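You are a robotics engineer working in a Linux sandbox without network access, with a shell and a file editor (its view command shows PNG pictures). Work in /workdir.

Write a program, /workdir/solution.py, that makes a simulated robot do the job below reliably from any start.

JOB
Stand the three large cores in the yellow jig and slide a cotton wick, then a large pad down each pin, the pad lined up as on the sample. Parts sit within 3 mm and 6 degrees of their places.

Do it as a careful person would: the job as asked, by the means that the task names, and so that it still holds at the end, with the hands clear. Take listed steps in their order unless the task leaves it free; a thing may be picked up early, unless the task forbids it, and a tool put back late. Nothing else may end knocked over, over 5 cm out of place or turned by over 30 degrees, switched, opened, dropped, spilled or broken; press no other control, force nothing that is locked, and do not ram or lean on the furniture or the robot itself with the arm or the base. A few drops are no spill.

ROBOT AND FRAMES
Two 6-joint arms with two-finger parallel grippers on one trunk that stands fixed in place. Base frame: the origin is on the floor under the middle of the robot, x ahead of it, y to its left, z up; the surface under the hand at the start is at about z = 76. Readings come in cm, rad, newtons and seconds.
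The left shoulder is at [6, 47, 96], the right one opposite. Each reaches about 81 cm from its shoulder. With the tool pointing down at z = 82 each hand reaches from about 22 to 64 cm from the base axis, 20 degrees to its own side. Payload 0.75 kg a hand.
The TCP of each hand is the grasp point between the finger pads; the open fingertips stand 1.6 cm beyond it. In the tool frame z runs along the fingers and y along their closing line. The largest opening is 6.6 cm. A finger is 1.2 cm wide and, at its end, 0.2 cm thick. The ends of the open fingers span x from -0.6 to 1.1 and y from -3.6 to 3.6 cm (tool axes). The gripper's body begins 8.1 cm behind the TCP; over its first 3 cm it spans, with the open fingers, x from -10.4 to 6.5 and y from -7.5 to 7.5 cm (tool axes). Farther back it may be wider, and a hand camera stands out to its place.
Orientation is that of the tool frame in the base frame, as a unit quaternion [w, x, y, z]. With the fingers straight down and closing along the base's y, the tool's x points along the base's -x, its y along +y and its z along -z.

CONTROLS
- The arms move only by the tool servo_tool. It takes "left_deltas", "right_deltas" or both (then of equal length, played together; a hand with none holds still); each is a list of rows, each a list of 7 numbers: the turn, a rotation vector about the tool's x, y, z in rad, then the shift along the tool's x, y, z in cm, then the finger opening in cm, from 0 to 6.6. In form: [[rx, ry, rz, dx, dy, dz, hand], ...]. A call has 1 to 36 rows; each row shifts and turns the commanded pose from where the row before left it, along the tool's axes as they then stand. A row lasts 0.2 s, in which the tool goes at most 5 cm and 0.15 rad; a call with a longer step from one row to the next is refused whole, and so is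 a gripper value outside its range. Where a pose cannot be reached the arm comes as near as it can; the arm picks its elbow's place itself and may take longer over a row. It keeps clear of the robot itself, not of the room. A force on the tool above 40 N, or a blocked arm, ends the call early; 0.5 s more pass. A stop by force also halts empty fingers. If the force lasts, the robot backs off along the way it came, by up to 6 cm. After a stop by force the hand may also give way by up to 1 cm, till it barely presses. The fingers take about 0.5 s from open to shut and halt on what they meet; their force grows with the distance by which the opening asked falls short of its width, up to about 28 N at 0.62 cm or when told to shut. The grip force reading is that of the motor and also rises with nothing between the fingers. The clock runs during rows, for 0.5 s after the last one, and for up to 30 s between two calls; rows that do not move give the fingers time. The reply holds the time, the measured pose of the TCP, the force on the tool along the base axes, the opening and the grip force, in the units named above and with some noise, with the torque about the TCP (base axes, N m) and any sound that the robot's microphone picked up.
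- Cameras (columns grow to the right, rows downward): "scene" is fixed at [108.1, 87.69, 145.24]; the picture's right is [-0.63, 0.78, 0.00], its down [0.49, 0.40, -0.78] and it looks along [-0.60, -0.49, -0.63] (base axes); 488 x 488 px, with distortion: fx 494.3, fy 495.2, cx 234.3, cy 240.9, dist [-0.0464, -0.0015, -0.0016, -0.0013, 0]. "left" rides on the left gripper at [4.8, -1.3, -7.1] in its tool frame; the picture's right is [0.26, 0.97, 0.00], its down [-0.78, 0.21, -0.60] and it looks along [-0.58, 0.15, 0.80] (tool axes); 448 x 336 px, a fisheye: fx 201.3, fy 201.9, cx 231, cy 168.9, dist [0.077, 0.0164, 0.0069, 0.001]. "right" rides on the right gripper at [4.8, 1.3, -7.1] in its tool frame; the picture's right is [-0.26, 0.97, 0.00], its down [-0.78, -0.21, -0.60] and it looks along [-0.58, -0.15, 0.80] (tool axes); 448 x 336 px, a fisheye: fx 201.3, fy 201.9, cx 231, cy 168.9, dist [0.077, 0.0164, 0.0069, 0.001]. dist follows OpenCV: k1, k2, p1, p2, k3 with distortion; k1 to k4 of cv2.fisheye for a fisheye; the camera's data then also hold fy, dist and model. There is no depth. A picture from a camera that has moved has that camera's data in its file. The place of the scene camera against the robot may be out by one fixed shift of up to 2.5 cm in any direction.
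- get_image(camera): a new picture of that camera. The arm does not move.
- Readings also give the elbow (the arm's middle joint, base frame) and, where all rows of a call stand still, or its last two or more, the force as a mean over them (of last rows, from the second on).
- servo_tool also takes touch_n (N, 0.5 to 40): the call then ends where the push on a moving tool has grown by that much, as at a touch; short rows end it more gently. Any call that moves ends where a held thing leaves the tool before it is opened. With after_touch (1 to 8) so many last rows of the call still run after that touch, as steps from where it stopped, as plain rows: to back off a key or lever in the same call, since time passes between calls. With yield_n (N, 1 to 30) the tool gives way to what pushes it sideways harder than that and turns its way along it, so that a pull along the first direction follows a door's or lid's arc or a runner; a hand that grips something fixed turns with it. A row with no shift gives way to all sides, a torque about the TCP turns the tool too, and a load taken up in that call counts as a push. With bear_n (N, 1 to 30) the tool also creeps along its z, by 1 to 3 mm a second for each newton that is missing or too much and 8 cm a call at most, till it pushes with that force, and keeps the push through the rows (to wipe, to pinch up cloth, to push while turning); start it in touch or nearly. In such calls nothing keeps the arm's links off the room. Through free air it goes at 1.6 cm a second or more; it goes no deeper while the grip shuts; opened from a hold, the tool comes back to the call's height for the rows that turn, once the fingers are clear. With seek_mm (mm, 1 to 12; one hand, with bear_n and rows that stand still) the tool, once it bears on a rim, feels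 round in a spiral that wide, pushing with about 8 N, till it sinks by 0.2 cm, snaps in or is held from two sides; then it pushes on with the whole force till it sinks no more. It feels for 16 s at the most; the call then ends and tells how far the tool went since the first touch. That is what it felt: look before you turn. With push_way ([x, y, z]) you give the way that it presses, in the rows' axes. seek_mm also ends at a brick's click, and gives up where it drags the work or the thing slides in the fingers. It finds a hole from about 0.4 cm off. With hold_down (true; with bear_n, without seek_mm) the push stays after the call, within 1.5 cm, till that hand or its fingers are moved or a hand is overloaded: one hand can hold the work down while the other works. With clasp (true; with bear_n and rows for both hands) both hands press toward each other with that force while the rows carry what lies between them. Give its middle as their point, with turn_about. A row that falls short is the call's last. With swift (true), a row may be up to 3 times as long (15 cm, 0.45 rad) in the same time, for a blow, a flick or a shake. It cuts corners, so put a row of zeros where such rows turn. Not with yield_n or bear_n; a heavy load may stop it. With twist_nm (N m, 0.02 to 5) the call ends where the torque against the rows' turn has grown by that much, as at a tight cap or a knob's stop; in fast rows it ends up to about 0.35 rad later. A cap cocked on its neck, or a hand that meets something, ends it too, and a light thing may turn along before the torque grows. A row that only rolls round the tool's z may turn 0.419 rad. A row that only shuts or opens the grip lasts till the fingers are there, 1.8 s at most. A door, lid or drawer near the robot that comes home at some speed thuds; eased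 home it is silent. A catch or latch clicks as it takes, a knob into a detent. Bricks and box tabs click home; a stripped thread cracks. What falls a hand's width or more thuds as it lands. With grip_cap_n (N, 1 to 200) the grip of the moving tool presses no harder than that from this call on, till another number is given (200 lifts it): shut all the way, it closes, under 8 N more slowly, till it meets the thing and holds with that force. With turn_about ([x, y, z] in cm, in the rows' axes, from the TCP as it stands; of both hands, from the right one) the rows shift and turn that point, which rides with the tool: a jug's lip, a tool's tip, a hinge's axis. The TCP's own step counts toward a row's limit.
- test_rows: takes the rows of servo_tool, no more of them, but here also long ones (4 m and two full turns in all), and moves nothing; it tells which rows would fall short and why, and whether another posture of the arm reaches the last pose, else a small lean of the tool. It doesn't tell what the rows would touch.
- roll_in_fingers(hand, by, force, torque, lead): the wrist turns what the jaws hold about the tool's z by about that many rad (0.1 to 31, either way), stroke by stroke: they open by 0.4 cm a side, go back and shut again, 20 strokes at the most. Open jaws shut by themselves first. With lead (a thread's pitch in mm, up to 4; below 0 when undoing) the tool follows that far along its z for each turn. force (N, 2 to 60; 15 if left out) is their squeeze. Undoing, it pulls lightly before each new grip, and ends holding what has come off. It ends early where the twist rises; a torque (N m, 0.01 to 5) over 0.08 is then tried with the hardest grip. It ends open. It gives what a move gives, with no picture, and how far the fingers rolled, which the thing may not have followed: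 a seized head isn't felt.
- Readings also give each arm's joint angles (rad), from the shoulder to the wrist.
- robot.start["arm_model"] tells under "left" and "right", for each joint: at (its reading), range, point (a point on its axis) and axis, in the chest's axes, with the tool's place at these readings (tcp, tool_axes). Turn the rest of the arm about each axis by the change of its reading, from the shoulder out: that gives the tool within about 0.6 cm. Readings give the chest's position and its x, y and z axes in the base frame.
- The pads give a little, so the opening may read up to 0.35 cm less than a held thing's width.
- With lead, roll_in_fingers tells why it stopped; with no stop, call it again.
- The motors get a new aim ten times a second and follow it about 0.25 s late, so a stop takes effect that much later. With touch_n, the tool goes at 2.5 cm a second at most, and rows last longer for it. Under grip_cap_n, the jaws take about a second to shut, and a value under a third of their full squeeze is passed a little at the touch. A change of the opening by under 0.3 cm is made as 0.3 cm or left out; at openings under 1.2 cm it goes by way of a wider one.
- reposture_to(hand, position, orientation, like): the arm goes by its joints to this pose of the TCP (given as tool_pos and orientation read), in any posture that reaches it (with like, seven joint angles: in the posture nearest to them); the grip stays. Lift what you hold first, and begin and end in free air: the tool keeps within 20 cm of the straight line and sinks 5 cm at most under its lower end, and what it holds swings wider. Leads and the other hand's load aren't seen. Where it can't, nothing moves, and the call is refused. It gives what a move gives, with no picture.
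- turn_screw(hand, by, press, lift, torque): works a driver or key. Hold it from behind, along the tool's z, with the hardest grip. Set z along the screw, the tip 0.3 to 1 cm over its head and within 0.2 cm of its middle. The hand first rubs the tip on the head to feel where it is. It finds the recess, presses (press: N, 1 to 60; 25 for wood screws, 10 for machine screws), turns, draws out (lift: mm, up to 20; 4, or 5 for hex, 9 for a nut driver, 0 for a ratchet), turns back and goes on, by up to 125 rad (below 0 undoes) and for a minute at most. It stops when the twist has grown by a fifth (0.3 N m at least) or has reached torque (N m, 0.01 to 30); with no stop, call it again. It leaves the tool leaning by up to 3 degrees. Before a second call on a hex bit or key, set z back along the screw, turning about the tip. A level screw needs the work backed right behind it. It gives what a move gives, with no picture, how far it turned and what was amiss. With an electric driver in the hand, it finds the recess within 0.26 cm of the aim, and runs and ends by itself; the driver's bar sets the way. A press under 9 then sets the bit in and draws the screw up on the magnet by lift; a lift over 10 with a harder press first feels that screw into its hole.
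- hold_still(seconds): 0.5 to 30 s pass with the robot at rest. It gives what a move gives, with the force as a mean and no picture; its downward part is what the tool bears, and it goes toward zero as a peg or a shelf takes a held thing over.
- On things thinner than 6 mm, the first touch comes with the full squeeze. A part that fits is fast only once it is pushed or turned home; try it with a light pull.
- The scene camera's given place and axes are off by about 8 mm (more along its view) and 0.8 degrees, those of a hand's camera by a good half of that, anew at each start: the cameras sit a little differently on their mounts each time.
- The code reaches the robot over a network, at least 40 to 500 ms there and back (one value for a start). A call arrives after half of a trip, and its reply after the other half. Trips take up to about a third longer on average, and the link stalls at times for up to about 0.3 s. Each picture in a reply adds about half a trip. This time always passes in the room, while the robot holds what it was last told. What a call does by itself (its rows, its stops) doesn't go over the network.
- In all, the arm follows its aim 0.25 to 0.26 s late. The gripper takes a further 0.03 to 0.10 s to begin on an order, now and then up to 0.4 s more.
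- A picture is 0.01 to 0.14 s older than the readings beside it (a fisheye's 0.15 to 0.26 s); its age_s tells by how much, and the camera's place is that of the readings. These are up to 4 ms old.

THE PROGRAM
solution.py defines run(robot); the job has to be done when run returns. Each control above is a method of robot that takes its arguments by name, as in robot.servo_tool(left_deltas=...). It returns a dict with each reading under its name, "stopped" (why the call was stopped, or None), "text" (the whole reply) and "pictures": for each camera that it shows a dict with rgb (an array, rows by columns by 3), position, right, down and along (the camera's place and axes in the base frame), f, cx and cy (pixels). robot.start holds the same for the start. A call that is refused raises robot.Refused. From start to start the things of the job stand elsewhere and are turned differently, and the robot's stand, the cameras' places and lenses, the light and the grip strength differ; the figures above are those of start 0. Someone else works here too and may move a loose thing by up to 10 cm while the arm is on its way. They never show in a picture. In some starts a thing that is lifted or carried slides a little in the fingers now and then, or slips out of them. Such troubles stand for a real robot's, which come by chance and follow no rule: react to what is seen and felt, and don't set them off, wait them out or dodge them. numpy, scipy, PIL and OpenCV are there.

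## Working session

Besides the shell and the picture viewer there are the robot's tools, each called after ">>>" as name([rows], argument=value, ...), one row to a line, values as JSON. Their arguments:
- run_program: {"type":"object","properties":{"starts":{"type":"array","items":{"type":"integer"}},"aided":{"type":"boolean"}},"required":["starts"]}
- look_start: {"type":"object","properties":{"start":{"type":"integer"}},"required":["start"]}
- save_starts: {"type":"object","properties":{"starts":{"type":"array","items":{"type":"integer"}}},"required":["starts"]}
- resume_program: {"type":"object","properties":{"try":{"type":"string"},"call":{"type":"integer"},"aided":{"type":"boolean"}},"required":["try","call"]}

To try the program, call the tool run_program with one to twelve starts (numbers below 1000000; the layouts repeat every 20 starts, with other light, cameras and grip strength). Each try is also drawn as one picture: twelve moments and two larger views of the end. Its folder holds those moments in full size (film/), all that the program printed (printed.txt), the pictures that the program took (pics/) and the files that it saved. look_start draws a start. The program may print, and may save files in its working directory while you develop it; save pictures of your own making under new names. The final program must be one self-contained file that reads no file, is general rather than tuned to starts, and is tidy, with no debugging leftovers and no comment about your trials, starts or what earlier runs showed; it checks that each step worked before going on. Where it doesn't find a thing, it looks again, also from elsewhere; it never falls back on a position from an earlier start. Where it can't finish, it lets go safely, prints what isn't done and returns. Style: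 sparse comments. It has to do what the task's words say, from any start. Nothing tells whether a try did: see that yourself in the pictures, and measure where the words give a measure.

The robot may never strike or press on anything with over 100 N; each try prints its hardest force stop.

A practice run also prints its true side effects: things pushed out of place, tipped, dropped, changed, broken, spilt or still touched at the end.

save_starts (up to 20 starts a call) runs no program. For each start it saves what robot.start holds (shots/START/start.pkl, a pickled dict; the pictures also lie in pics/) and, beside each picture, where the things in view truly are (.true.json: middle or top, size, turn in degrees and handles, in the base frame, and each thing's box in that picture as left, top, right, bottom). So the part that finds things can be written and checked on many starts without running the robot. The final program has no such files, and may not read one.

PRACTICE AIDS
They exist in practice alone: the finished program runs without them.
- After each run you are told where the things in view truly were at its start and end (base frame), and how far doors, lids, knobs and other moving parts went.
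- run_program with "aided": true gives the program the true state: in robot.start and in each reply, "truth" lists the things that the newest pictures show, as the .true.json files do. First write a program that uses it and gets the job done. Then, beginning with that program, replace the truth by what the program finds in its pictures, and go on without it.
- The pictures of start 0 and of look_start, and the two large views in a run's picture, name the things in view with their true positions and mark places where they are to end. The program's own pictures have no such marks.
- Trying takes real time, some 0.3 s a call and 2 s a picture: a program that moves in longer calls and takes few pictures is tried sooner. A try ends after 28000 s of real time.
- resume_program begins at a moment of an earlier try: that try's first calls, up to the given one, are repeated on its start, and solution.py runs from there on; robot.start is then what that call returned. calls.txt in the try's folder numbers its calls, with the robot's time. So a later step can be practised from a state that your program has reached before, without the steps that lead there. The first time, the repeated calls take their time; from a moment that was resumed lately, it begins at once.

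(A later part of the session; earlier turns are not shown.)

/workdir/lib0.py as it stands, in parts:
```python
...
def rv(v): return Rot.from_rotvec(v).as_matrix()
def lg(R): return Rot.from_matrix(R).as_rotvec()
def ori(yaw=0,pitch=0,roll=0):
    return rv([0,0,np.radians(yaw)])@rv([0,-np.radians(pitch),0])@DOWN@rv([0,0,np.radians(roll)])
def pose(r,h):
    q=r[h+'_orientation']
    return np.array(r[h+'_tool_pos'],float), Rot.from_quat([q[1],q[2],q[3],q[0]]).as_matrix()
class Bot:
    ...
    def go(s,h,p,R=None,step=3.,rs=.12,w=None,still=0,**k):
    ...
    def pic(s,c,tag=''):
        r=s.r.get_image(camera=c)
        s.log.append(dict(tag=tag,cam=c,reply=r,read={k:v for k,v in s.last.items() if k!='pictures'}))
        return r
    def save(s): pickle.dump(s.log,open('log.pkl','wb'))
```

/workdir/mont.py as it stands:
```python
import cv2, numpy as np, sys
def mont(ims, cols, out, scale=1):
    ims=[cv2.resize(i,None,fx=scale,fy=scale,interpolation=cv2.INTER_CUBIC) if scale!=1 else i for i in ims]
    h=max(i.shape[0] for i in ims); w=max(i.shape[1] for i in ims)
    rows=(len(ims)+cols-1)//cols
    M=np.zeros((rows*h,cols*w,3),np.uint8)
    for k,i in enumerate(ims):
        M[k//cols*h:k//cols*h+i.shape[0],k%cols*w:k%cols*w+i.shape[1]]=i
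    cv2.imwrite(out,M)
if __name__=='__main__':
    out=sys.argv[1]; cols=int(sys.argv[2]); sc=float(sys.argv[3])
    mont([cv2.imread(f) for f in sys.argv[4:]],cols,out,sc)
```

View /workdir/v/a.png

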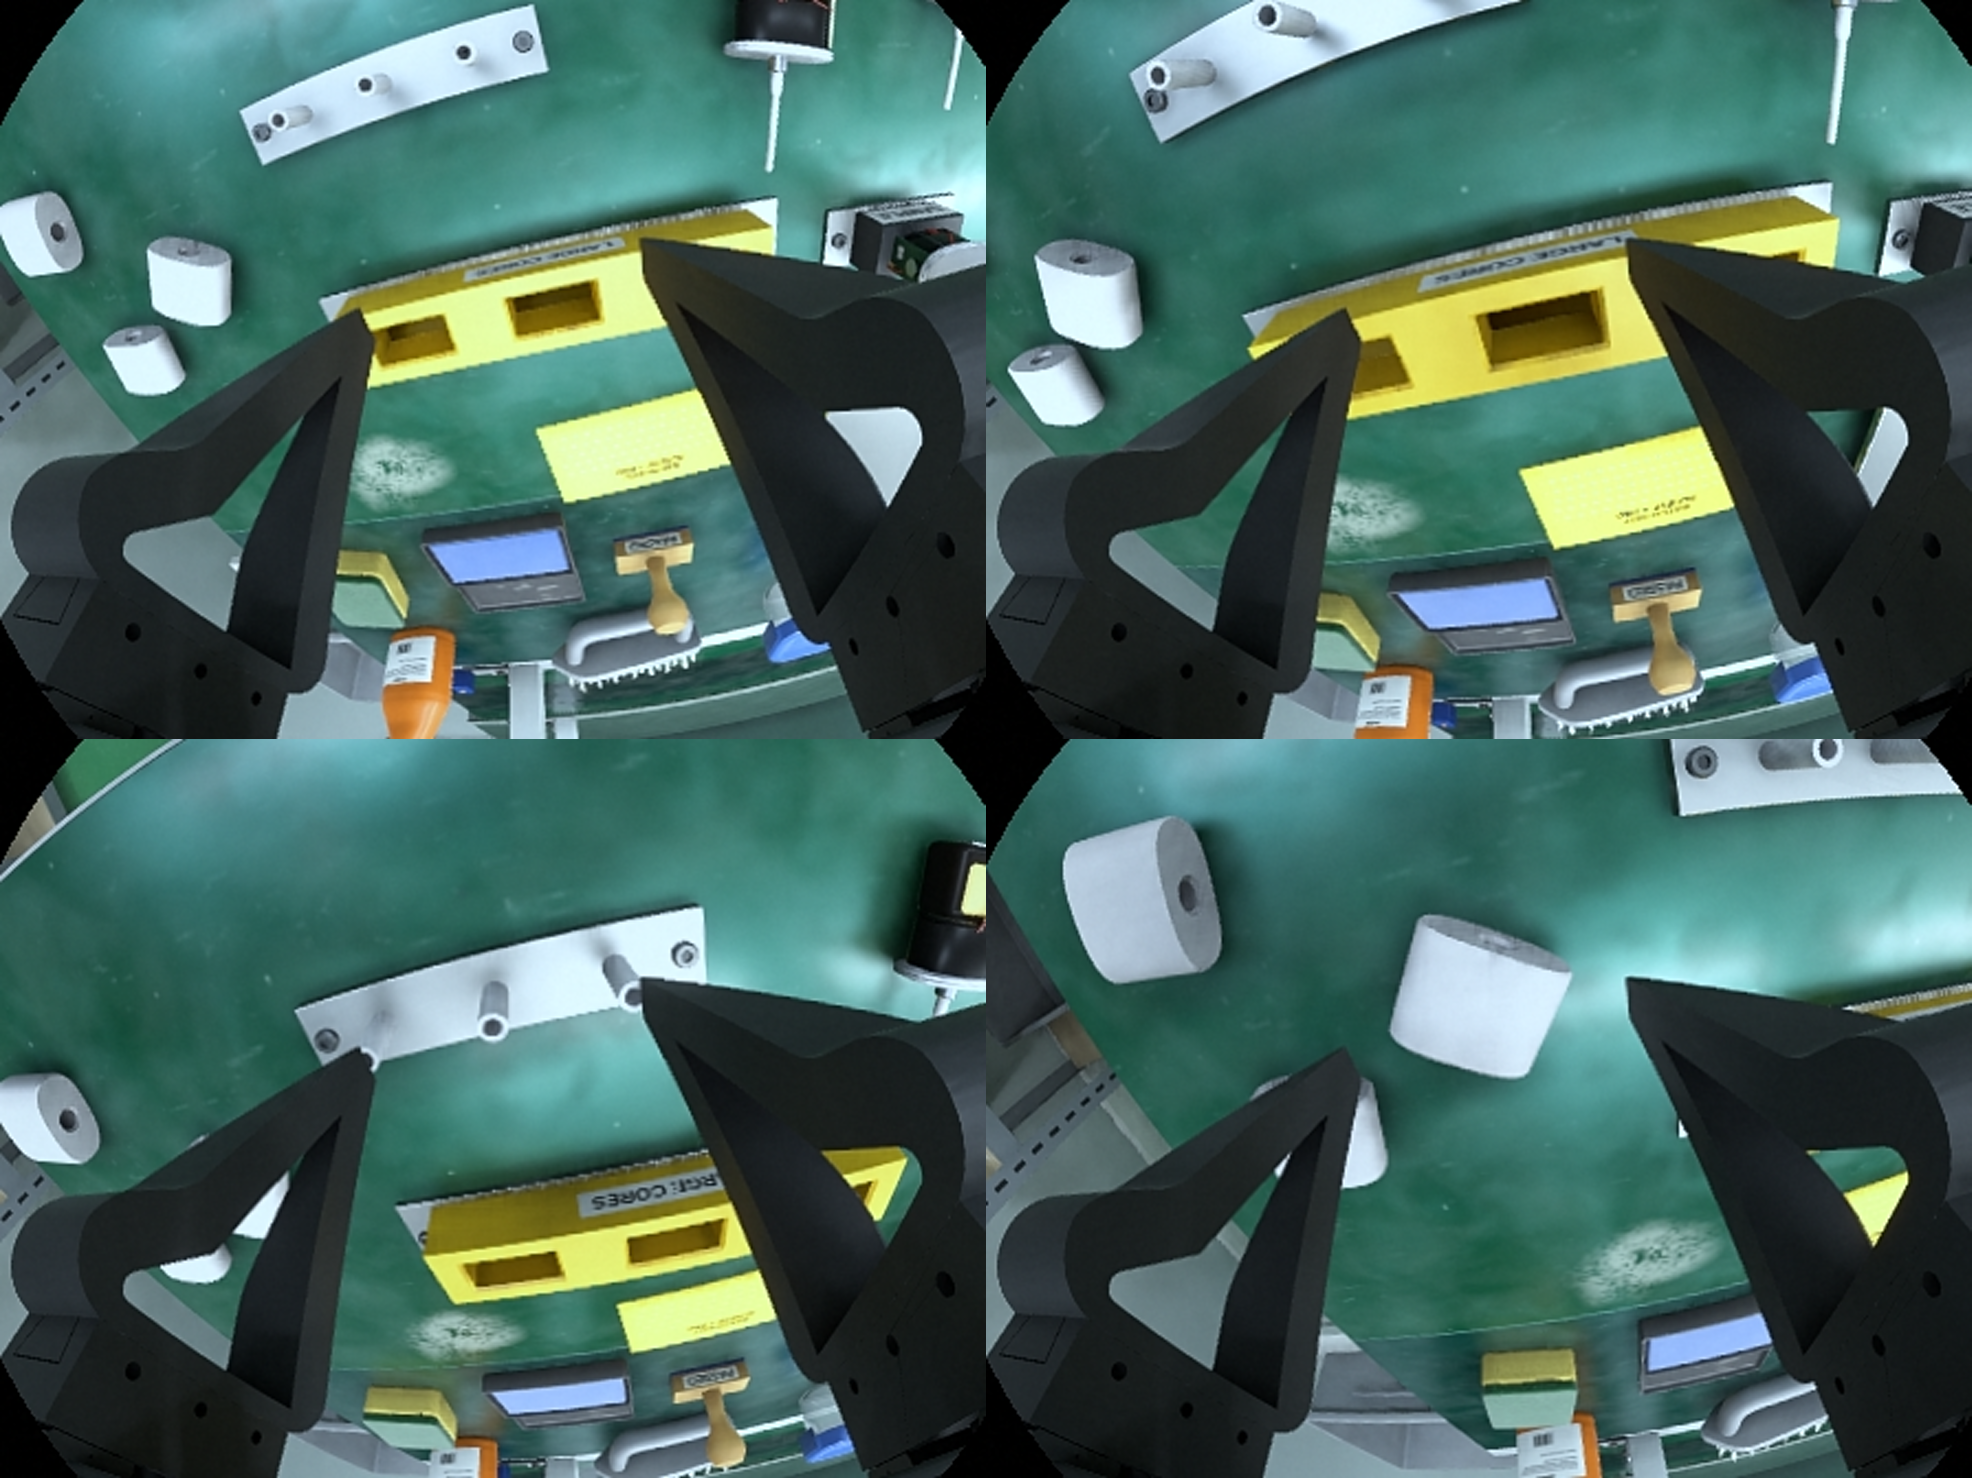

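View /workdir/v/b.png

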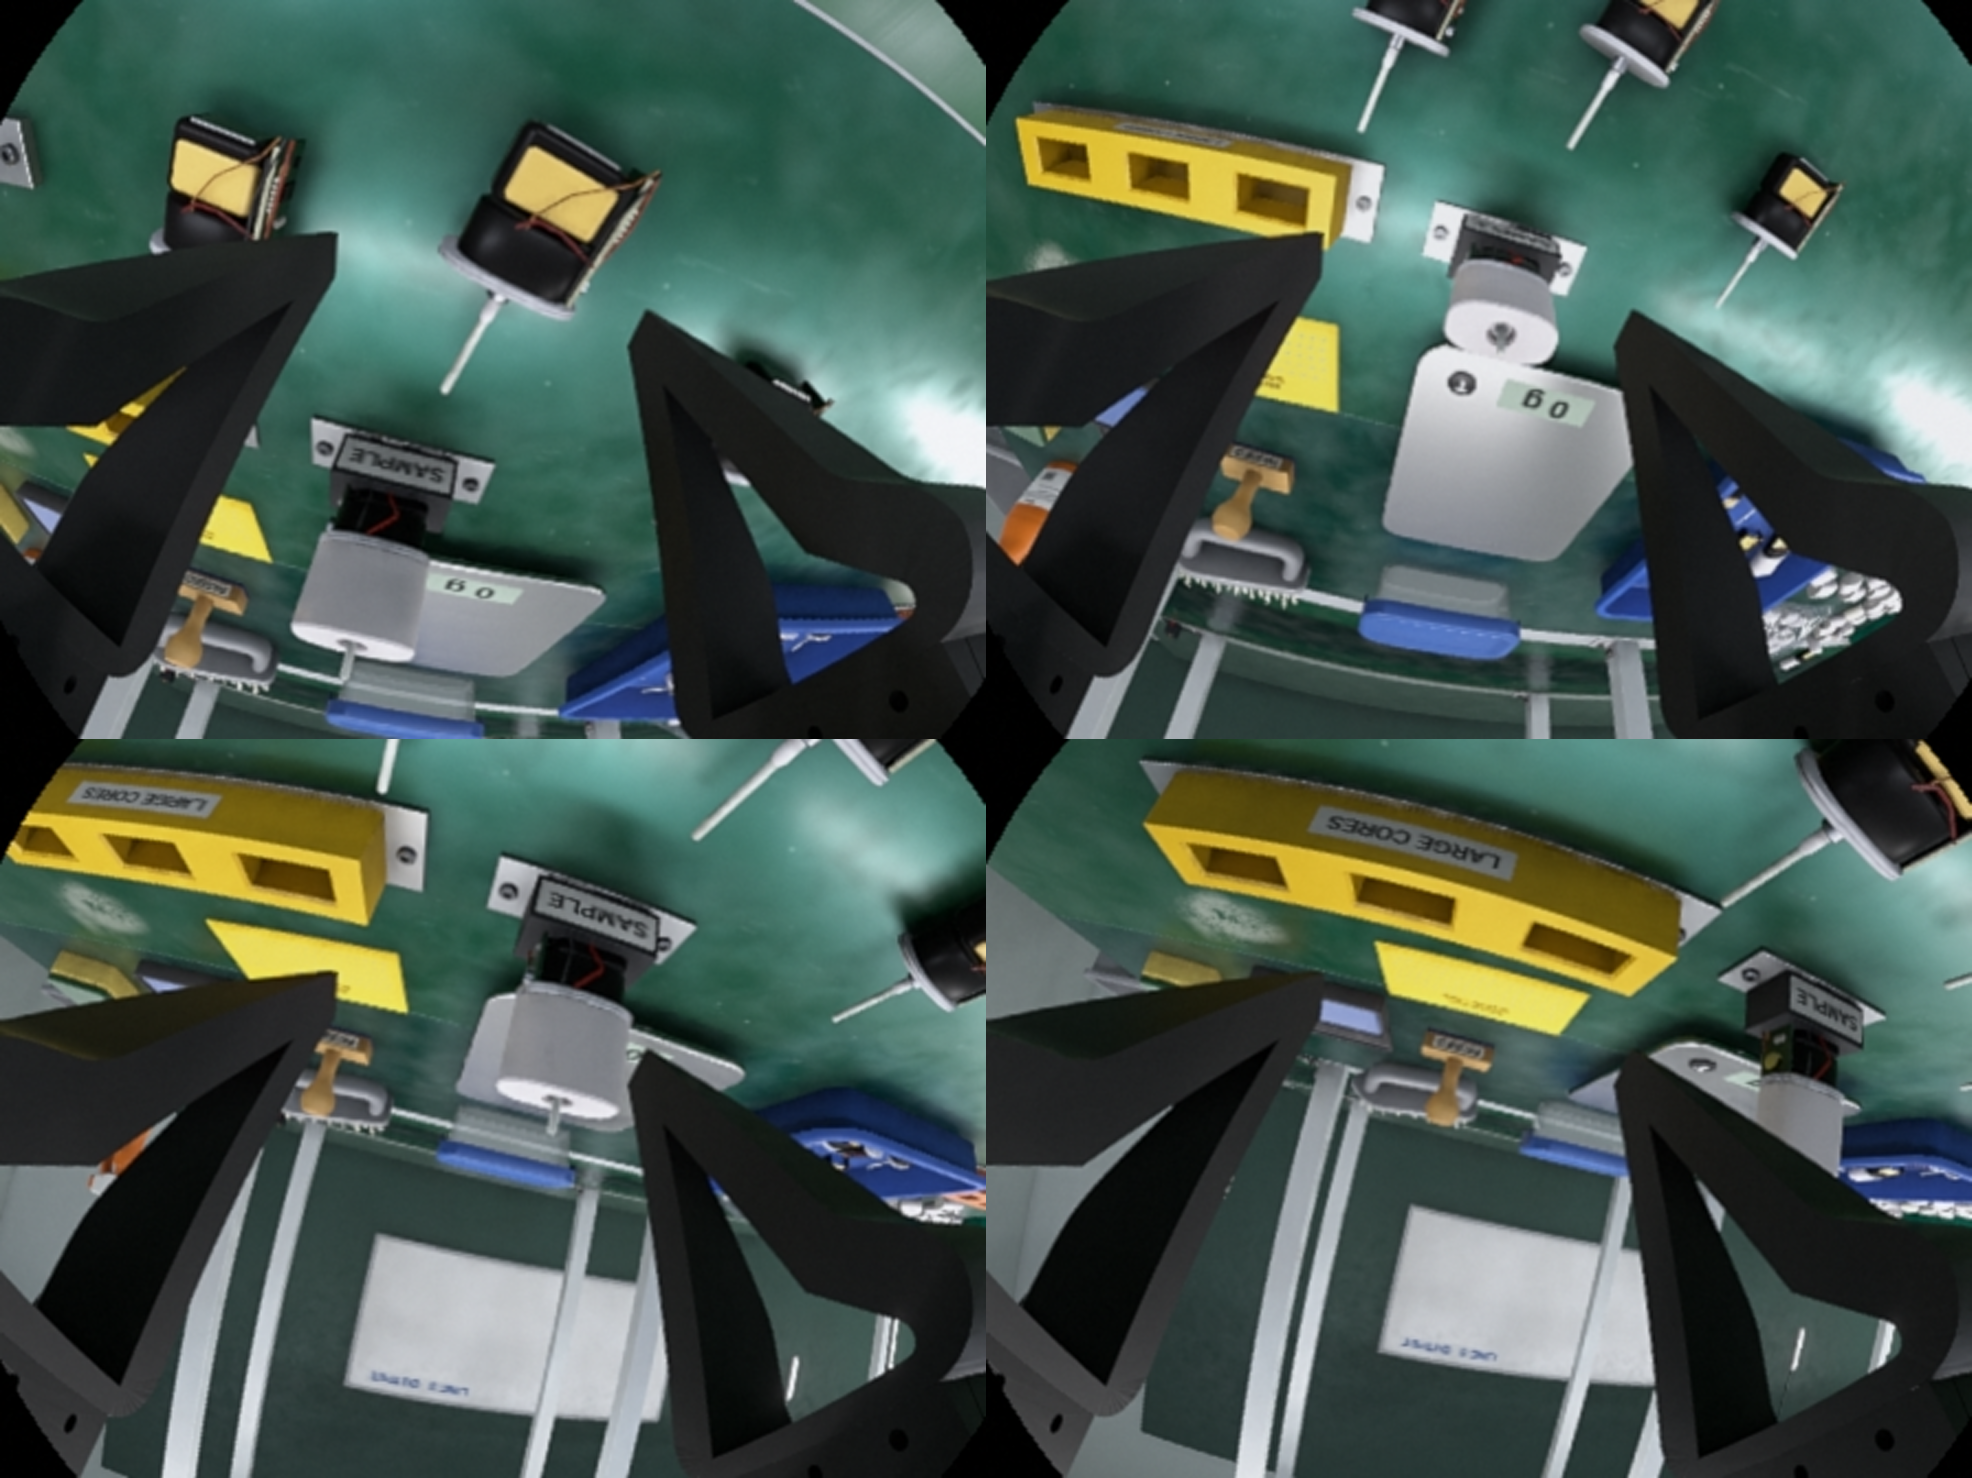

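```bash
cd /workdir; ls runs/003_start3/film; python3 -c "
import cv2
from mont import mont
a=cv2.imread('runs/003_start3/film.png'); print(a.shape)
P='runs/003_start3/pics/'
mont([cv2.imread(P+f)[30:330,30:330] for f in ['046_scene.png','049_scene.png','053_scene.png']],3,'v/a.png',2.2)
"
```

```text
00_0s.png
01_6s.png
02_12s.png
03_17s.png
04_22s.png
05_27s.png
06_39s.png
07_44s.png
08_45s.png
09_48s.png
10_53s.png
11_54s.png
(1000, 1280, 3)
```

View /workdir/runs/003_start3/film.png

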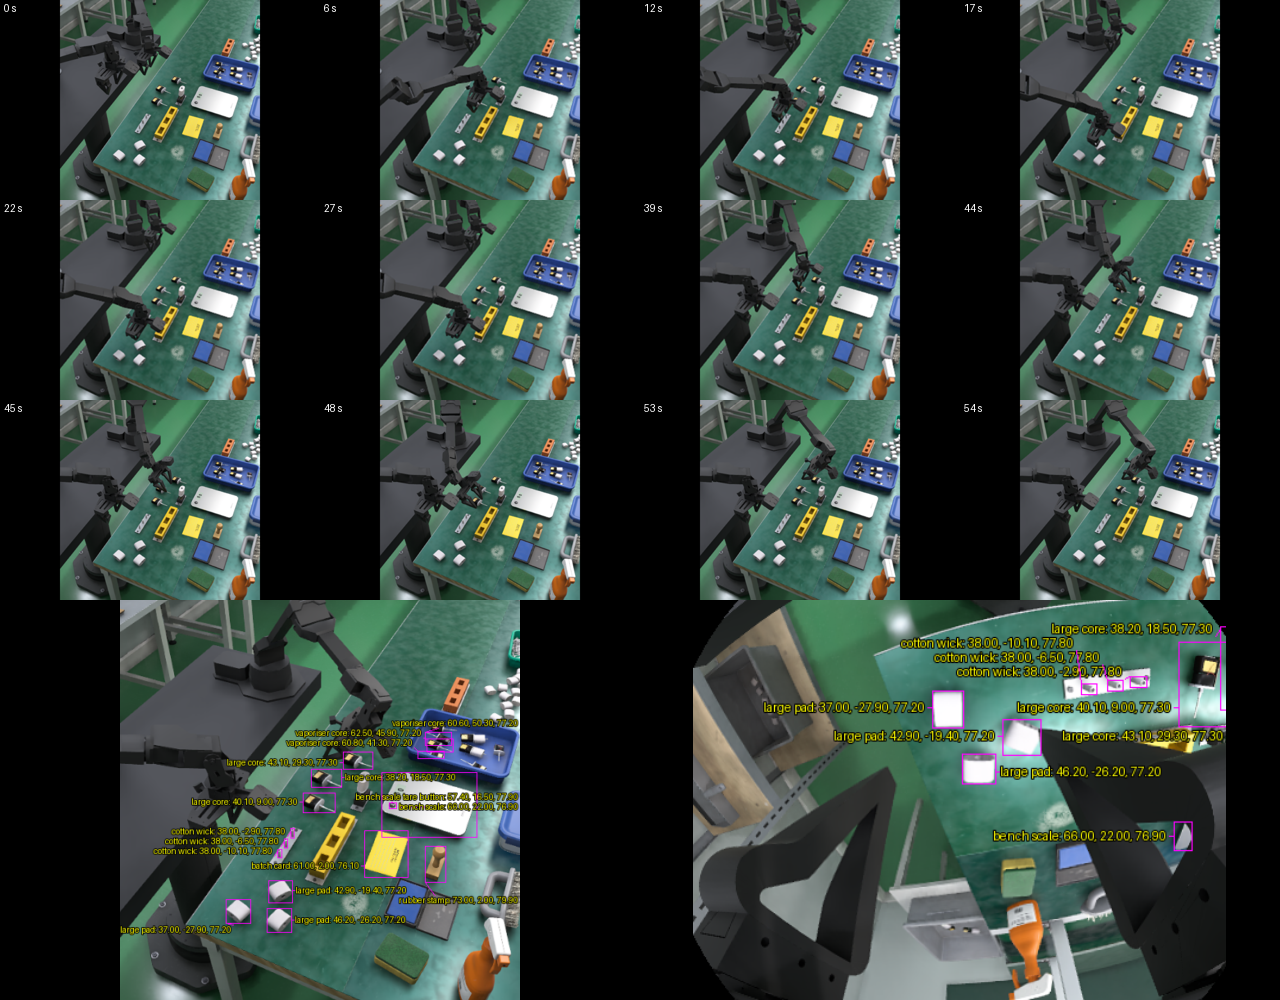

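View /workdir/v/a.png

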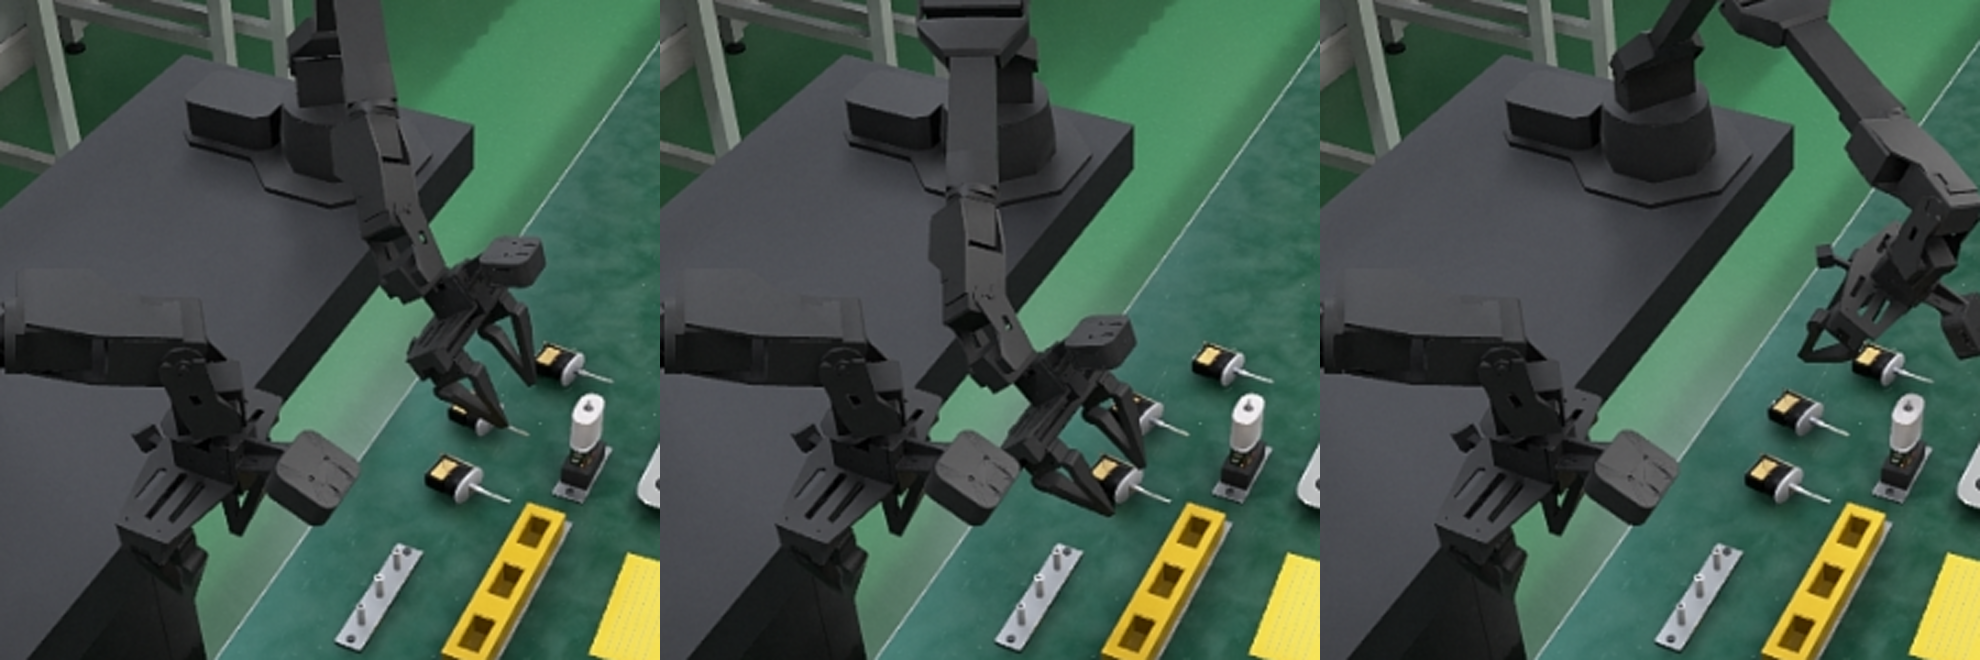

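```bash
cd /workdir; cat >> lib0.py <<'E'
SIDE={'left':-1,'right':1}
L1,L2,L3,BEND=30.594,30.0,20.0,0.1974
LO=np.array([-3.05,-1.81,0.035,-3.05,-1.83,-3.05]); HI=np.array([3.05,1.22,3.1,3.05,2.199,3.05])
def Rz(a): c,s=np.cos(a),np.sin(a); return np.array([[c,-s,0],[s,c,0],[0,0,1.]])
def Ry(a): c,s=np.cos(a),np.sin(a); return np.array([[c,0,s],[0,1.,0],[-s,0,c]])
def fk(h,q):
    s=SIDE[h]; B=Rz(s*q[0]); o=np.array([6,-47.*s,96])
    e=o+B@Ry(q[1]+BEND)[:,2]*L1; F=B@Ry(q[1]+q[2]); w=e+F[:,2]*L2
    R=F@Rz(s*q[3])@Ry(q[4])@Rz(s*q[5])
    return w+R[:,2]*L3,R
def ik(h,p,R):
    s=SIDE[h]; w=p-R[:,2]*L3-[6,-47.*s,96]
    az=np.arctan2(w[1],w[0]); r=np.hypot(w[0],w[1]); d=np.hypot(r,w[2])
    c=(d*d-L1*L1-L2*L2)/(2*L1*L2)
    if abs(c)>1: return None
    b=np.arccos(c); u=np.arctan2(r,w[2])-np.arctan2(L2*np.sin(b),L1+L2*c)
    M=(Rz(az)@Ry(u+b)).T@R
    q=np.array([s*az,u-BEND,b+BEND,s*np.arctan2(M[1,2],M[0,2]),np.arccos(np.clip(M[2,2],-1,1)),s*np.arctan2(M[2,1],-M[2,0])])
    return q if np.all(q>LO+.05) and np.all(q<HI-.05) and b>.25 and q[4]>.25 else None
def joints(r,h): return np.array(r[h+'_joint angles'])[[0,1,3,4,5,6]]
def jgo(b,h,p,R,w=None,still=2):
    q0=ik(h,*b.cmd[h]); q1=ik(h,np.array(p,float),R)
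    if w is not None: b.w[h]=w
    n=max(2,int(np.abs(q1-q0).max()/0.1)+1,int(np.linalg.norm(p-b.cmd[h][0])/2.5)+1, int(np.linalg.norm(lg(R.T@b.cmd[h][1]))/.09)+1)
    rows=[];P=b.cmd[h]
    for i in range(1,n+1):
        Q=fk(h,q0+(q1-q0)*i/n)
        m=int(max(np.linalg.norm(lg(P[1].T@Q[1]))/.14,np.linalg.norm(Q[0]-P[0])/4.5))+1
        for j in range(m):
            d=lg(P[1].T@Q[1]); Rj=P[1]@rv(d*j/m)
            rows.append([*map(float,d/m),*map(float,Rj.T@(Q[0]-P[0])/m),b.w[h]])
        P=Q
    rows+=[[0,0,0,0,0,0,b.w[h]]]*still
    for i in range(0,len(rows),36): b.last=b.r.servo_tool(**{h+'_deltas':rows[i:i+36]})
    b.cmd[h]=P
    print(h,b.last['time_s'],'dq',joints(b.last,h)-q1,b.last['stopped'])
E
cat > exp2.py <<'E'
def run(robot):
    b=Bot(robot)
    rng=np.random.default_rng(1)
    wick=[t['centre'] for t in robot.start['truth'] if t['name']=='cotton wick']
    jig=np.mean(wick,0)+[10,4.5,0]; jig[2]=78
    G=np.array([[0,3.6,1.6],[0,-3.6,1.6],[-10.4,0,-8.1],[6.5,0,-7],[2.5,7.5,-8],[2.5,-7.5,-8],[-2.5,7.5,-8],[-2.5,-7.5,-8]])
    def ok(p,R):
        P=p+G@R.T
        return P[:,2].min()>83 and np.all((np.hypot(P[:,0]-jig[0]-2,P[:,1]-jig[1]-16)>8)|(P[:,2]>90))
    for h,o in(('right','left'),('left','right')):
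        jgo(b,o,np.array([30,-35*SIDE[o],103.]),ori())
        n=0
        while n<24:
            R=ori(SIDE[h]*rng.uniform(-20,75),rng.uniform(-10,60),0 if n<17 else rng.uniform(-180,180))
            cam=R@[4.8,1.3*SIDE[h],-7.1]
            look=R@rv(rng.normal(0,.12,3))@np.array([-.25,-.08*SIDE[h],.96])
            p=jig-look*rng.uniform(15,26)-cam
            q1=ik(h,p,R)
            if q1 is None or abs(q1[3])>2 or not ok(p,R): continue
            q0=ik(h,*b.cmd[h])
            if not all(ok(*fk(h,q0+(q1-q0)*t)) for t in np.linspace(0,1,15)): continue
            jgo(b,h,p,R,w=6.6); b.pic(h,'view'); b.log[-1]['cmd']=b.cmd[h]; n+=1
        jgo(b,h,b.cmd[h][0]+[-3,0,3],b.cmd[h][1]) if ik(h,b.cmd[h][0]+[-3,0,3],b.cmd[h][1]) is not None else None
        jgo(b,h,np.array([35,-12*SIDE[h],103.]),ori())
    h='left'
    p=jig+[-6,3,9];R=ori(-30,40)
    jgo(b,h,p,R)
    for d,n in(([0,0,0],2),([.1,0,0],5),([-.1,0,0],6),([0,.1,0],5),([0,-.1,0],6),([0,0,-.1],6),([0,0,.1],6)):
        for i in range(n):
            p=p+d; b.go(h,p,R,still=2); b.pic(h,'fine'); b.log[-1]['cmd']=b.cmd[h]
    b.save()
E
cat lib0.py exp2.py > solution.py; python3 - <<'E'
exec(open('/workdir/lib0.py').read())
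L=pickle.load(open('/workdir/runs/003_start3/log.pkl','rb'))
for e in L[::3]:
    for h in SIDE:
        p,R=pose(e['read'],h); q=joints(e['read'],h); P=fk(h,q); print(P[0]-p,np.degrees(lg(P[1]@R.T)),ik(h,p,R)-q)
E
```

```text
[ 0.028 -0.02   0.004] [-0.073 -0.011 -0.053] [ 0.001 -0.     0.001 -0.001  0.001  0.002]
[-0.002  0.064  0.019] [ 0.141 -0.017  0.001] [-0.    -0.001  0.002 -0.001  0.001 -0.   ]
[ 0.024 -0.028 -0.019] [ 0.003 -0.053 -0.053] [-0.001 -0.001  0.     0.001  0.001  0.   ]
[ 0.009  0.036 -0.104] [-0.014 -0.038  0.   ] [-0.001 -0.003  0.001  0.001  0.002 -0.001]
[ 0.031 -0.065 -0.016] [ 0.079  0.02  -0.053] [-0.001 -0.003  0.003  0.001 -0.001 -0.001]
[-0.028  0.002 -0.089] [-0.047  0.165  0.157] [ 0.    -0.002  0.001 -0.001 -0.001  0.003]
[ 0.018 -0.01  -0.05 ] [0.079 0.02  0.004] [-0.    -0.002  0.     0.001  0.    -0.001]
[ 0.029  0.042 -0.071] [ 0.079 -0.042  0.158] [-0.    -0.002  0.    -0.001  0.003  0.003]
[ 0.027 -0.046 -0.037] [-0.073  0.098 -0.102] [ 0.001 -0.002  0.002 -0.003 -0.001  0.004]
[0.029 0.046 0.009] [-0.034 -0.066  0.09 ] [-0.001 -0.001  0.002  0.001 -0.     0.   ]
[ 0.047 -0.042 -0.071] [ 0.027  0.095 -0.128] [ 0.001 -0.003  0.002 -0.002  0.002  0.005]
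[ 0.019  0.04  -0.033] [-0.103  0.026  0.091] [-0.001 -0.002  0.002  0.001 -0.001  0.   ]
[ 0.059 -0.011 -0.072] [-0.165 -0.005  0.03 ] [ 0.001 -0.002  0.001 -0.002  0.002  0.002]
[ 0.041  0.054 -0.059] [-0.103  0.026  0.091] [-0.001 -0.003  0.002  0.001 -0.     0.   ]
```

>>> run_program(starts=[3,6], aided=true)

```text
start 3: the program ran to its end; ended at 324 s after 179 calls; force stops 0; side effects: none; picture: runs/004_start3/film.png
truly, at the start (base frame, cm): large core middle [43.1, 29.3, 77.3], turned 83.0 degrees; cotton wick middle [38.0, -2.9, 77.8], turned -90.0 degrees; large pad middle [42.9, -19.4, 77.2], turned 56.0 degrees; large core middle [38.2, 18.5, 77.3], turned 79.0 degrees; cotton wick middle [38.0, -6.5, 77.8], turned -90.0 degrees; large pad middle [46.2, -26.2, 77.2], turned 76.0 degrees; large core middle [40.1, 9.0, 77.3], turned 80.0 degrees; cotton wick middle [38.0, -10.1, 77.8], turned -90.0 degrees; large pad middle [37.0, -27.9, 77.2], turned -14.0 degrees; bench scale tare button middle [57.4, 16.5, 77.9], slid to -0.0 (shut 0.0, open 0.2); batch card middle [61.0, 2.0, 76.1], turned -86.0 degrees; bench scale middle [66.0, 22.0, 76.9], turned -90.0 degrees; rubber stamp middle [73.0, 2.0, 79.9], turned -90.0 degrees
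truly, at the end (base frame, cm): large core middle [43.1, 29.3, 77.3], turned 83.0 degrees; cotton wick middle [38.0, -2.9, 77.8], turned -90.0 degrees; large pad middle [42.9, -19.4, 77.2], turned 56.0 degrees; large core middle [38.2, 18.5, 77.3], turned 79.0 degrees; cotton wick middle [38.0, -6.5, 77.8], turned -90.0 degrees; large pad middle [46.2, -26.2, 77.2], turned 76.0 degrees; large core middle [40.1, 9.0, 77.3], turned 80.0 degrees; cotton wick middle [38.0, -10.1, 77.8], turned -90.0 degrees; large pad middle [37.0, -27.9, 77.2], turned -14.0 degrees; batch card middle [61.0, 2.0, 76.1], turned -86.0 degrees; bench scale tare button middle [57.4, 16.5, 77.9], slid to -0.0 (shut 0.0, open 0.2); rubber stamp middle [73.0, 2.0, 79.9], turned -90.0 degrees; ink pad middle [73.5, -10.0, 76.8], turned -90.0 degrees; bench scale middle [66.0, 22.0, 76.9], turned -90.0 degrees; sponge middle [73.0, -24.0, 77.6]
truly, parts that move: bench scale tare button slides from 0 (shut) to 2 (open) mm: -0 at the start, -0 to -0 on the way, -0 at the end
t t 296.8 cmd [41.9  1.1 87. ] err [-0.07  0.37 -0.48] [0.296 0.238 0.234] F [-2.6, 3.3, -1.7] w 6.6 0.1 J [1.009, 0.567, 0.0, 1.574, -0.717, 0.475, 1.045] None []
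left t 298.7 cmd [41.9  1.  87. ] err [ 0.02  0.28 -0.25] [0.098 0.068 0.321] F [-2.9, 5.5, -0.4] w 6.6 0.1 J [1.009, 0.567, 0.0, 1.567, -0.717, 0.478, 1.045] None []
left t 300.6 cmd [41.9  0.9 87. ] err [ 0.09  0.25 -0.05] [-0.148 -0.018  0.227] F [-4.2, 9.0, 1.4] w 6.6 0.1 J [1.009, 0.567, 0.0, 1.56, -0.716, 0.48, 1.047] None []
left t 302.5 cmd [41.9  0.9 86.9] err [0.1  0.23 0.06] [-0.214 -0.112  0.341] F [-2.6, 5.0, 1.3] w 6.6 0.0 J [1.009, 0.567, 0.0, 1.56, -0.716, 0.48, 1.045] None []
left t 304.4 cmd [41.9  0.9 86.8] err [0.1  0.21 0.17] [-0.214 -0.112  0.341] F [-2.1, 5.0, 2.2] w 6.6 0.0 J [1.009, 0.569, 0.0, 1.559, -0.716, 0.48, 1.045] None []
left t 306.4 cmd [41.9  0.9 86.7] err [0.12 0.22 0.28] [-0.241 -0.216  0.351] F [-1.9, 5.1, 2.5] w 6.6 0.0 J [1.009, 0.569, 0.0, 1.559, -0.719, 0.48, 1.049] None []
left t 308.3 cmd [41.9  0.9 86.6] err [0.11 0.19 0.25] [-0.11  -0.14   0.379] F [-2.0, 5.4, 3.3] w 6.6 0.0 J [1.011, 0.571, 0.0, 1.559, -0.721, 0.48, 1.051] None []
left t 310.3 cmd [41.9  0.9 86.5] err [0.15 0.15 0.28] [-0.11  -0.14   0.379] F [-2.0, 4.7, 2.6] w 6.6 0.0 J [1.011, 0.574, 0.0, 1.557, -0.724, 0.478, 1.054] None []
left t 312.2 cmd [41.9  0.9 86.4] err [0.18 0.07 0.35] [-0.383 -0.33   0.296] F [-1.2, 0.7, 3.7] w 6.6 0.1 J [1.011, 0.574, 0.0, 1.557, -0.731, 0.473, 1.061] None []
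left t 314.1 cmd [41.9  0.9 86.5] err [0.15 0.07 0.21] [-0.498 -0.188  0.352] F [-3.3, 4.8, 1.7] w 6.6 0.0 J [1.011, 0.576, 0.0, 1.557, -0.728, 0.473, 1.061] None []
left t 316.0 cmd [41.9  0.9 86.6] err [0.14 0.08 0.09] [-0.383 -0.178  0.418] F [1.1, -0.6, 1.5] w 6.6 0.1 J [1.011, 0.576, 0.0, 1.557, -0.728, 0.473, 1.061] None []
left t 317.9 cmd [41.9  0.9 86.7] err [ 0.12  0.09 -0.04] [-0.345 -0.188  0.314] F [0.6, -1.0, -0.3] w 6.6 0.1 J [1.011, 0.576, 0.0, 1.557, -0.728, 0.473, 1.059] None []
left t 319.9 cmd [41.9  0.9 86.8] err [ 0.09  0.12 -0.2 ] [-0.186 -0.008  0.331] F [0.7, -0.4, -0.9] w 6.6 0.0 J [1.011, 0.576, 0.0, 1.559, -0.723, 0.475, 1.056] None []
left t 321.8 cmd [41.9  0.9 86.9] err [ 0.07  0.16 -0.32] [-0.054  0.069  0.359] F [-1.0, 1.5, -1.5] w 6.6 0.1 J [1.011, 0.576, 0.0, 1.559, -0.721, 0.478, 1.052] None []
left t 323.6 cmd [41.9  0.9 87. ] err [ 0.06  0.16 -0.42] [-0.054  0.069  0.359] F [0.5, 0.5, -1.7] w 6.6 0.0 J [1.011, 0.576, 0.0, 1.559, -0.719, 0.478, 1.051] None []

start 6: the program ran to its end; ended at 305 s after 181 calls; force stops 0; side effects: none; picture: runs/004_start6/film.png
truly, at the start (base frame, cm): large core middle [38.6, 26.3, 77.3], turned 87.0 degrees; cotton wick middle [33.0, -2.9, 77.8], turned -90.0 degrees; large pad middle [35.7, -22.3, 77.2], turned 74.0 degrees; large core middle [30.9, 18.3, 77.3], turned 76.0 degrees; cotton wick middle [33.0, -6.5, 77.8], turned -90.0 degrees; large pad middle [27.4, -1.0, 77.2], turned 69.0 degrees; large core middle [32.6, 6.8, 77.3], turned 84.0 degrees; cotton wick middle [33.0, -10.1, 77.8], turned -90.0 degrees; large pad middle [58.3, -21.8, 77.2], turned -92.0 degrees; bench scale tare button middle [52.4, 16.5, 77.9], slid to -0.0 (shut 0.0, open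 0.2); batch card middle [56.0, 2.0, 76.1], turned -86.0 degrees; bench scale middle [61.0, 22.0, 76.9], turned -90.0 degrees; rubber stamp middle [68.0, 2.0, 79.9], turned -90.0 degrees; ink pad middle [68.5, -10.0, 76.8], turned -90.0 degrees; vaporiser core middle [55.8, 41.3, 77.2], turned -86.0 degrees
truly, at the end (base frame, cm): large core middle [38.6, 26.3, 77.3], turned 87.0 degrees; cotton wick middle [33.0, -2.9, 77.8], turned -90.0 degrees; large pad middle [35.7, -22.3, 77.2], turned 74.0 degrees; large core middle [30.9, 18.3, 77.3], turned 76.0 degrees; cotton wick middle [33.0, -6.5, 77.8], turned -90.0 degrees; large pad middle [27.4, -1.0, 77.2], turned 69.0 degrees; large core middle [32.6, 6.8, 77.3], turned 84.0 degrees; cotton wick middle [33.0, -10.1, 77.8], turned -90.0 degrees; large pad middle [58.3, -21.8, 77.2], turned -92.0 degrees; batch card middle [56.0, 2.0, 76.1], turned -86.0 degrees; bench scale tare button middle [52.4, 16.5, 77.9], slid to -0.0 (shut 0.0, open 0.2); rubber stamp middle [68.0, 2.0, 79.9], turned -90.0 degrees; ink pad middle [68.5, -10.0, 76.8], turned -90.0 degrees; bench scale middle [61.0, 22.0, 76.9], turned -90.0 degrees; sponge middle [68.0, -24.0, 77.6]
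truly, parts that move: bench scale tare button slides from 0 (shut) to 2 (open) mm: -0 at the start, -0 to -0 on the way, -0 at the end
 []
left t 283.9 cmd [36.9  1.1 87. ] err [ 0.    0.34 -0.33] [0.438 0.2   0.168] F [-2.2, 6.6, -1.6] w 6.6 0.0 J [1.103, 0.499, 0.0, 1.693, -0.836, 0.497, 1.239] None []
left t 285.4 cmd [36.9  1.  87. ] err [-0.01  0.38 -0.21] [0.268 0.134 0.244] F [-2.8, 6.6, -1.1] w 6.6 0.0 J [1.105, 0.499, 0.0, 1.688, -0.833, 0.499, 1.237] None []
left t 286.8 cmd [36.9  0.9 87. ] err [ 0.03  0.38 -0.11] [0.23  0.144 0.348] F [-2.7, 7.1, -0.4] w 6.6 0.1 J [1.105, 0.499, 0.0, 1.684, -0.831, 0.501, 1.234] None []
left t 288.3 cmd [36.9  0.9 86.9] err [0.09 0.28 0.13] [0.098 0.068 0.321] F [-2.9, 9.1, 1.5] w 6.6 0.1 J [1.105, 0.499, 0.0, 1.681, -0.831, 0.501, 1.234] None []
left t 289.8 cmd [36.9  0.9 86.8] err [0.1  0.26 0.26] [ 0.06  -0.074  0.303] F [-1.6, 3.2, 1.3] w 6.6 0.0 J [1.105, 0.499, 0.0, 1.679, -0.833, 0.501, 1.236] None []
left t 291.3 cmd [36.9  0.9 86.7] err [0.12 0.24 0.28] [ 0.098 -0.084  0.199] F [-2.6, 5.9, 2.0] w 6.6 0.0 J [1.105, 0.501, 0.0, 1.679, -0.834, 0.501, 1.237] None []
left t 292.8 cmd [36.9  0.9 86.6] err [0.15 0.22 0.28] [ 0.098 -0.084  0.199] F [-1.9, 4.7, 3.0] w 6.6 0.1 J [1.105, 0.503, 0.0, 1.679, -0.838, 0.501, 1.241] None []
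left t 294.2 cmd [36.9  0.9 86.5] err [0.18 0.2  0.36] [ 0.032 -0.178  0.313] F [-1.7, 4.3, 3.0] w 6.6 0.0 J [1.105, 0.504, 0.0, 1.679, -0.843, 0.501, 1.248] None []
left t 295.7 cmd [36.9  0.9 86.4] err [0.15 0.19 0.35] [ 0.032 -0.178  0.313] F [-1.9, 4.2, 3.4] w 6.6 0.0 J [1.105, 0.508, 0.0, 1.677, -0.846, 0.497, 1.251] None []
left t 297.2 cmd [36.9  0.9 86.5] err [0.15 0.18 0.24] [ 0.032 -0.178  0.313] F [-1.3, 1.9, 1.3] w 6.6 0.0 J [1.105, 0.508, 0.0, 1.677, -0.846, 0.497, 1.251] None []
left t 298.7 cmd [36.9  0.9 86.6] err [0.14 0.18 0.12] [-0.006 -0.167  0.417] F [-1.4, 1.0, 2.0] w 6.6 0.0 J [1.105, 0.508, 0.0, 1.677, -0.845, 0.497, 1.251] None []
left t 300.2 cmd [36.9  0.9 86.7] err [ 0.11  0.18 -0.  ] [ 0.022 -0.063  0.407] F [-1.0, 0.8, -0.2] w 6.6 0.2 J [1.105, 0.508, 0.0, 1.677, -0.841, 0.497, 1.248] None []
left t 301.7 cmd [36.9  0.9 86.8] err [ 0.08  0.17 -0.14] [0.126 0.172 0.311] F [-1.0, 4.5, -0.8] w 6.6 0.0 J [1.105, 0.508, 0.0, 1.677, -0.834, 0.499, 1.241] None []
left t 303.2 cmd [36.9  0.9 86.9] err [ 0.07  0.17 -0.23] [0.126 0.172 0.311] F [-0.5, 2.5, -0.9] w 6.6 0.0 J [1.105, 0.508, 0.0, 1.677, -0.833, 0.501, 1.239] None []
left t 304.8 cmd [36.9  0.9 87. ] err [ 0.06  0.19 -0.33] [0.268 0.134 0.244] F [0.4, 2.0, -2.4] w 6.6 0.0 J [1.107, 0.508, 0.0, 1.677, -0.829, 0.503, 1.236] None []
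```

```bash
cd /workdir; python3 - <<'E'
exec(open('/workdir/lib0.py').read())
L=pickle.load(open('/workdir/runs/004_start3/log.pkl','rb'))
for e in L:
    if e['tag']=='fine':
        h='left';qc=ik(h,*e['cmd']);q=joints(e['read'],h)
        print(e['cmd'][0],pose(e['read'],h)[0], np.round((q-qc)*1000).astype(int), np.round(q*1000).astype(int))
from mont import mont
V=[e for e in L if e['tag']=='view']
mont([e['reply']['pictures'][e['cam']]['rgb'][...,::-1] for e in V[::4]],4,'v/a.png')
E
grep dq runs/004_start3/printed.txt | head -14
```

```text
[42.  1. 87.] [42.14  0.96 87.61] [-1 -6 -5 -3  2  6] [1009  562 1550 -707  485 1035]
[42.  1. 87.] [42.11  0.97 87.52] [-1 -6 -3 -5  2  6] [1009  562 1552 -709  485 1035]
[42.1  1.  87. ] [42.1   0.97 87.48] [ 1 -8  0 -6  2 10] [1009  562 1552 -707  485 1035]
[42.2  1.  87. ] [42.11  0.96 87.47] [ 3 -7  2 -9  2 14] [1009  564 1552 -707  485 1035]
[42.3  1.  87. ] [42.08  1.02 87.24] [  5  -6   5 -10   2  15] [1009  567 1552 -705  485 1031]
[42.4  1.  87. ] [42.17  1.06 87.14] [  2  -5   8 -10   0  13] [1005  569 1552 -702  483 1025]
[42.5  1.  87. ] [42.27  1.12 87.1 ] [  3  -5   9 -11   0  15] [1004  571 1550 -700  483 1023]
[42.4  1.  87. ] [42.29  1.09 87.11] [ 1 -3  6 -8 -1 11] [1004  571 1550 -700  482 1023]
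[42.3  1.  87. ] [42.29  1.1  87.09] [ 0 -2  3 -5 -1  7] [1004  571 1550 -700  482 1023]
[42.2  1.  87. ] [42.31  1.12 87.08] [-2  0  0 -7 -1  9] [1004  571 1550 -705  482 1030]
[42.1  1.  87. ] [42.23  1.08 87.06] [-3  1  0 -6 -1  8] [1005  571 1552 -707  482 1033]
[42.  1. 87.] [42.15  1.14 86.94] [-3  3  0 -8 -1 11] [1007  571 1555 -712  482 1040]
[41.9  1.  87. ] [42.11  1.13 86.92] [ -3   4  -1 -10  -3  11] [1009  571 1557 -716  480 1044]
[41.9  1.1 87. ] [41.99  1.28 86.73] [-1  7  0 -8 -1  9] [1009  571 1562 -716  480 1044]
[41.9  1.2 87. ] [41.97  1.3  86.71] [ 0  9 -3 -6  1  8] [1009  571 1564 -716  480 1044]
[41.9  1.3 87. ] [41.96  1.27 86.68] [ 1 10 -5 -6  0  8] [1009  569 1566 -717  476 1045]
[41.9  1.4 87. ] [41.84  1.4  86.48] [ 2 12 -2 -6  1  7] [1009  569 1573 -719  475 1045]
[41.9  1.5 87. ] [41.83  1.42 86.48] [ 3 14 -7 -4  3  6] [1009  569 1573 -719  475 1045]
[41.9  1.4 87. ] [41.83  1.44 86.48] [ 2 12 -1 -6 -1  7] [1009  569 1574 -719  473 1045]
[41.9  1.3 87. ] [41.82  1.45 86.48] [ 1  8  3 -8 -3  8] [1009  567 1574 -719  473 1045]
[41.9  1.2 87. ] [41.83  1.47 86.5 ] [ 0  5  7 -9 -6  9] [1009  567 1574 -719  473 1045]
[41.9  1.1 87. ] [41.83  1.47 86.52] [-1  3 12 -9 -6 10] [1009  567 1574 -717  475 1045]
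[41.9  1.  87. ] [41.92  1.28 86.75] [ -3   0   9 -11  -5  12] [1009  567 1567 -717  478 1045]
[41.9  0.9 87. ] [41.99  1.15 86.95] [ -4  -2   7 -11  -5  15] [1009  567 1560 -716  480 1047]
[41.9  0.9 86.9] [42.    1.13 86.96] [-4 -4  6 -8 -3  9] [1009  567 1560 -716  480 1045]
[41.9  0.9 86.8] [42.    1.11 86.97] [-4 -3  4 -5 -1  6] [1009  569 1559 -716  480 1045]
[41.9  0.9 86.7] [42.02  1.12 86.98] [-4 -5  4 -5  1  6] [1009  569 1559 -719  480 1049]
[41.9  0.9 86.6] [42.01  1.09 86.85] [-2 -5  3 -4  2  5] [1011  571 1559 -721  480 1051]
[41.9  0.9 86.5] [42.05  1.05 86.78] [-2 -4  0 -4  2  4] [1011  574 1557 -724  478 1054]
[41.9  0.9 86.4] [42.08  0.97 86.75] [-2 -6  0 -8 -1  8] [1011  574 1557 -731  473 1061]
[41.9  0.9 86.5] [42.05  0.97 86.71] [-2 -2  0 -8 -3 11] [1011  576 1557 -728  473 1061]
[41.9  0.9 86.6] [42.04  0.98 86.69] [ -2   0   1 -11  -5  15] [1011  576 1557 -728  473 1061]
[41.9  0.9 86.7] [42.02  0.99 86.66] [ -2   2   2 -14  -6  16] [1011  576 1557 -728  473 1059]
[41.9  0.9 86.8] [41.99  1.02 86.6 ] [ -2   4   4 -12  -6  17] [1011  576 1559 -723  475 1056]
[41.9  0.9 86.9] [41.97  1.06 86.58] [ -2   5   5 -13  -5  16] [1011  576 1559 -721  478 1052]
[41.9  0.9 87. ] [41.96  1.06 86.58] [ -2   7   6 -14  -7  19] [1011  576 1559 -719  478 1051]
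left 3.3 dq [ 0.004  0.009 -0.002  0.007 -0.004  0.   ] None
right 7.0 dq [ 0.001 -0.006  0.009 -0.003  0.005  0.006] None
right 12.5 dq [-0.002  0.024 -0.009  0.009  0.001 -0.012] None
right 15.7 dq [ 0.002 -0.001 -0.005 -0.001  0.004 -0.002] None
right 20.3 dq [-0.001  0.002 -0.003 -0.001  0.003  0.003] None
right 25.2 dq [ 0.     0.007 -0.012  0.007  0.005 -0.005] None
right 27.4 dq [ 0.001  0.027 -0.008 -0.009  0.008  0.007] None
right 32.9 dq [ 0.003  0.027 -0.008 -0.002  0.001  0.004] None
right 38.5 dq [ 0.001  0.017 -0.011 -0.016  0.003  0.019] None
right 43.6 dq [-0.001  0.     0.002 -0.004 -0.005  0.004] None
right 47.1 dq [ 0.004  0.001 -0.001  0.003 -0.001  0.001] None
right 51.2 dq [ 0.006  0.022 -0.011 -0.003  0.005  0.01 ] None
right 56.4 dq [-0.001  0.002 -0.004  0.002  0.005 -0.004] None
right 59.4 dq [ 0.003  0.001  0.001 -0.002 -0.002  0.003] None
```

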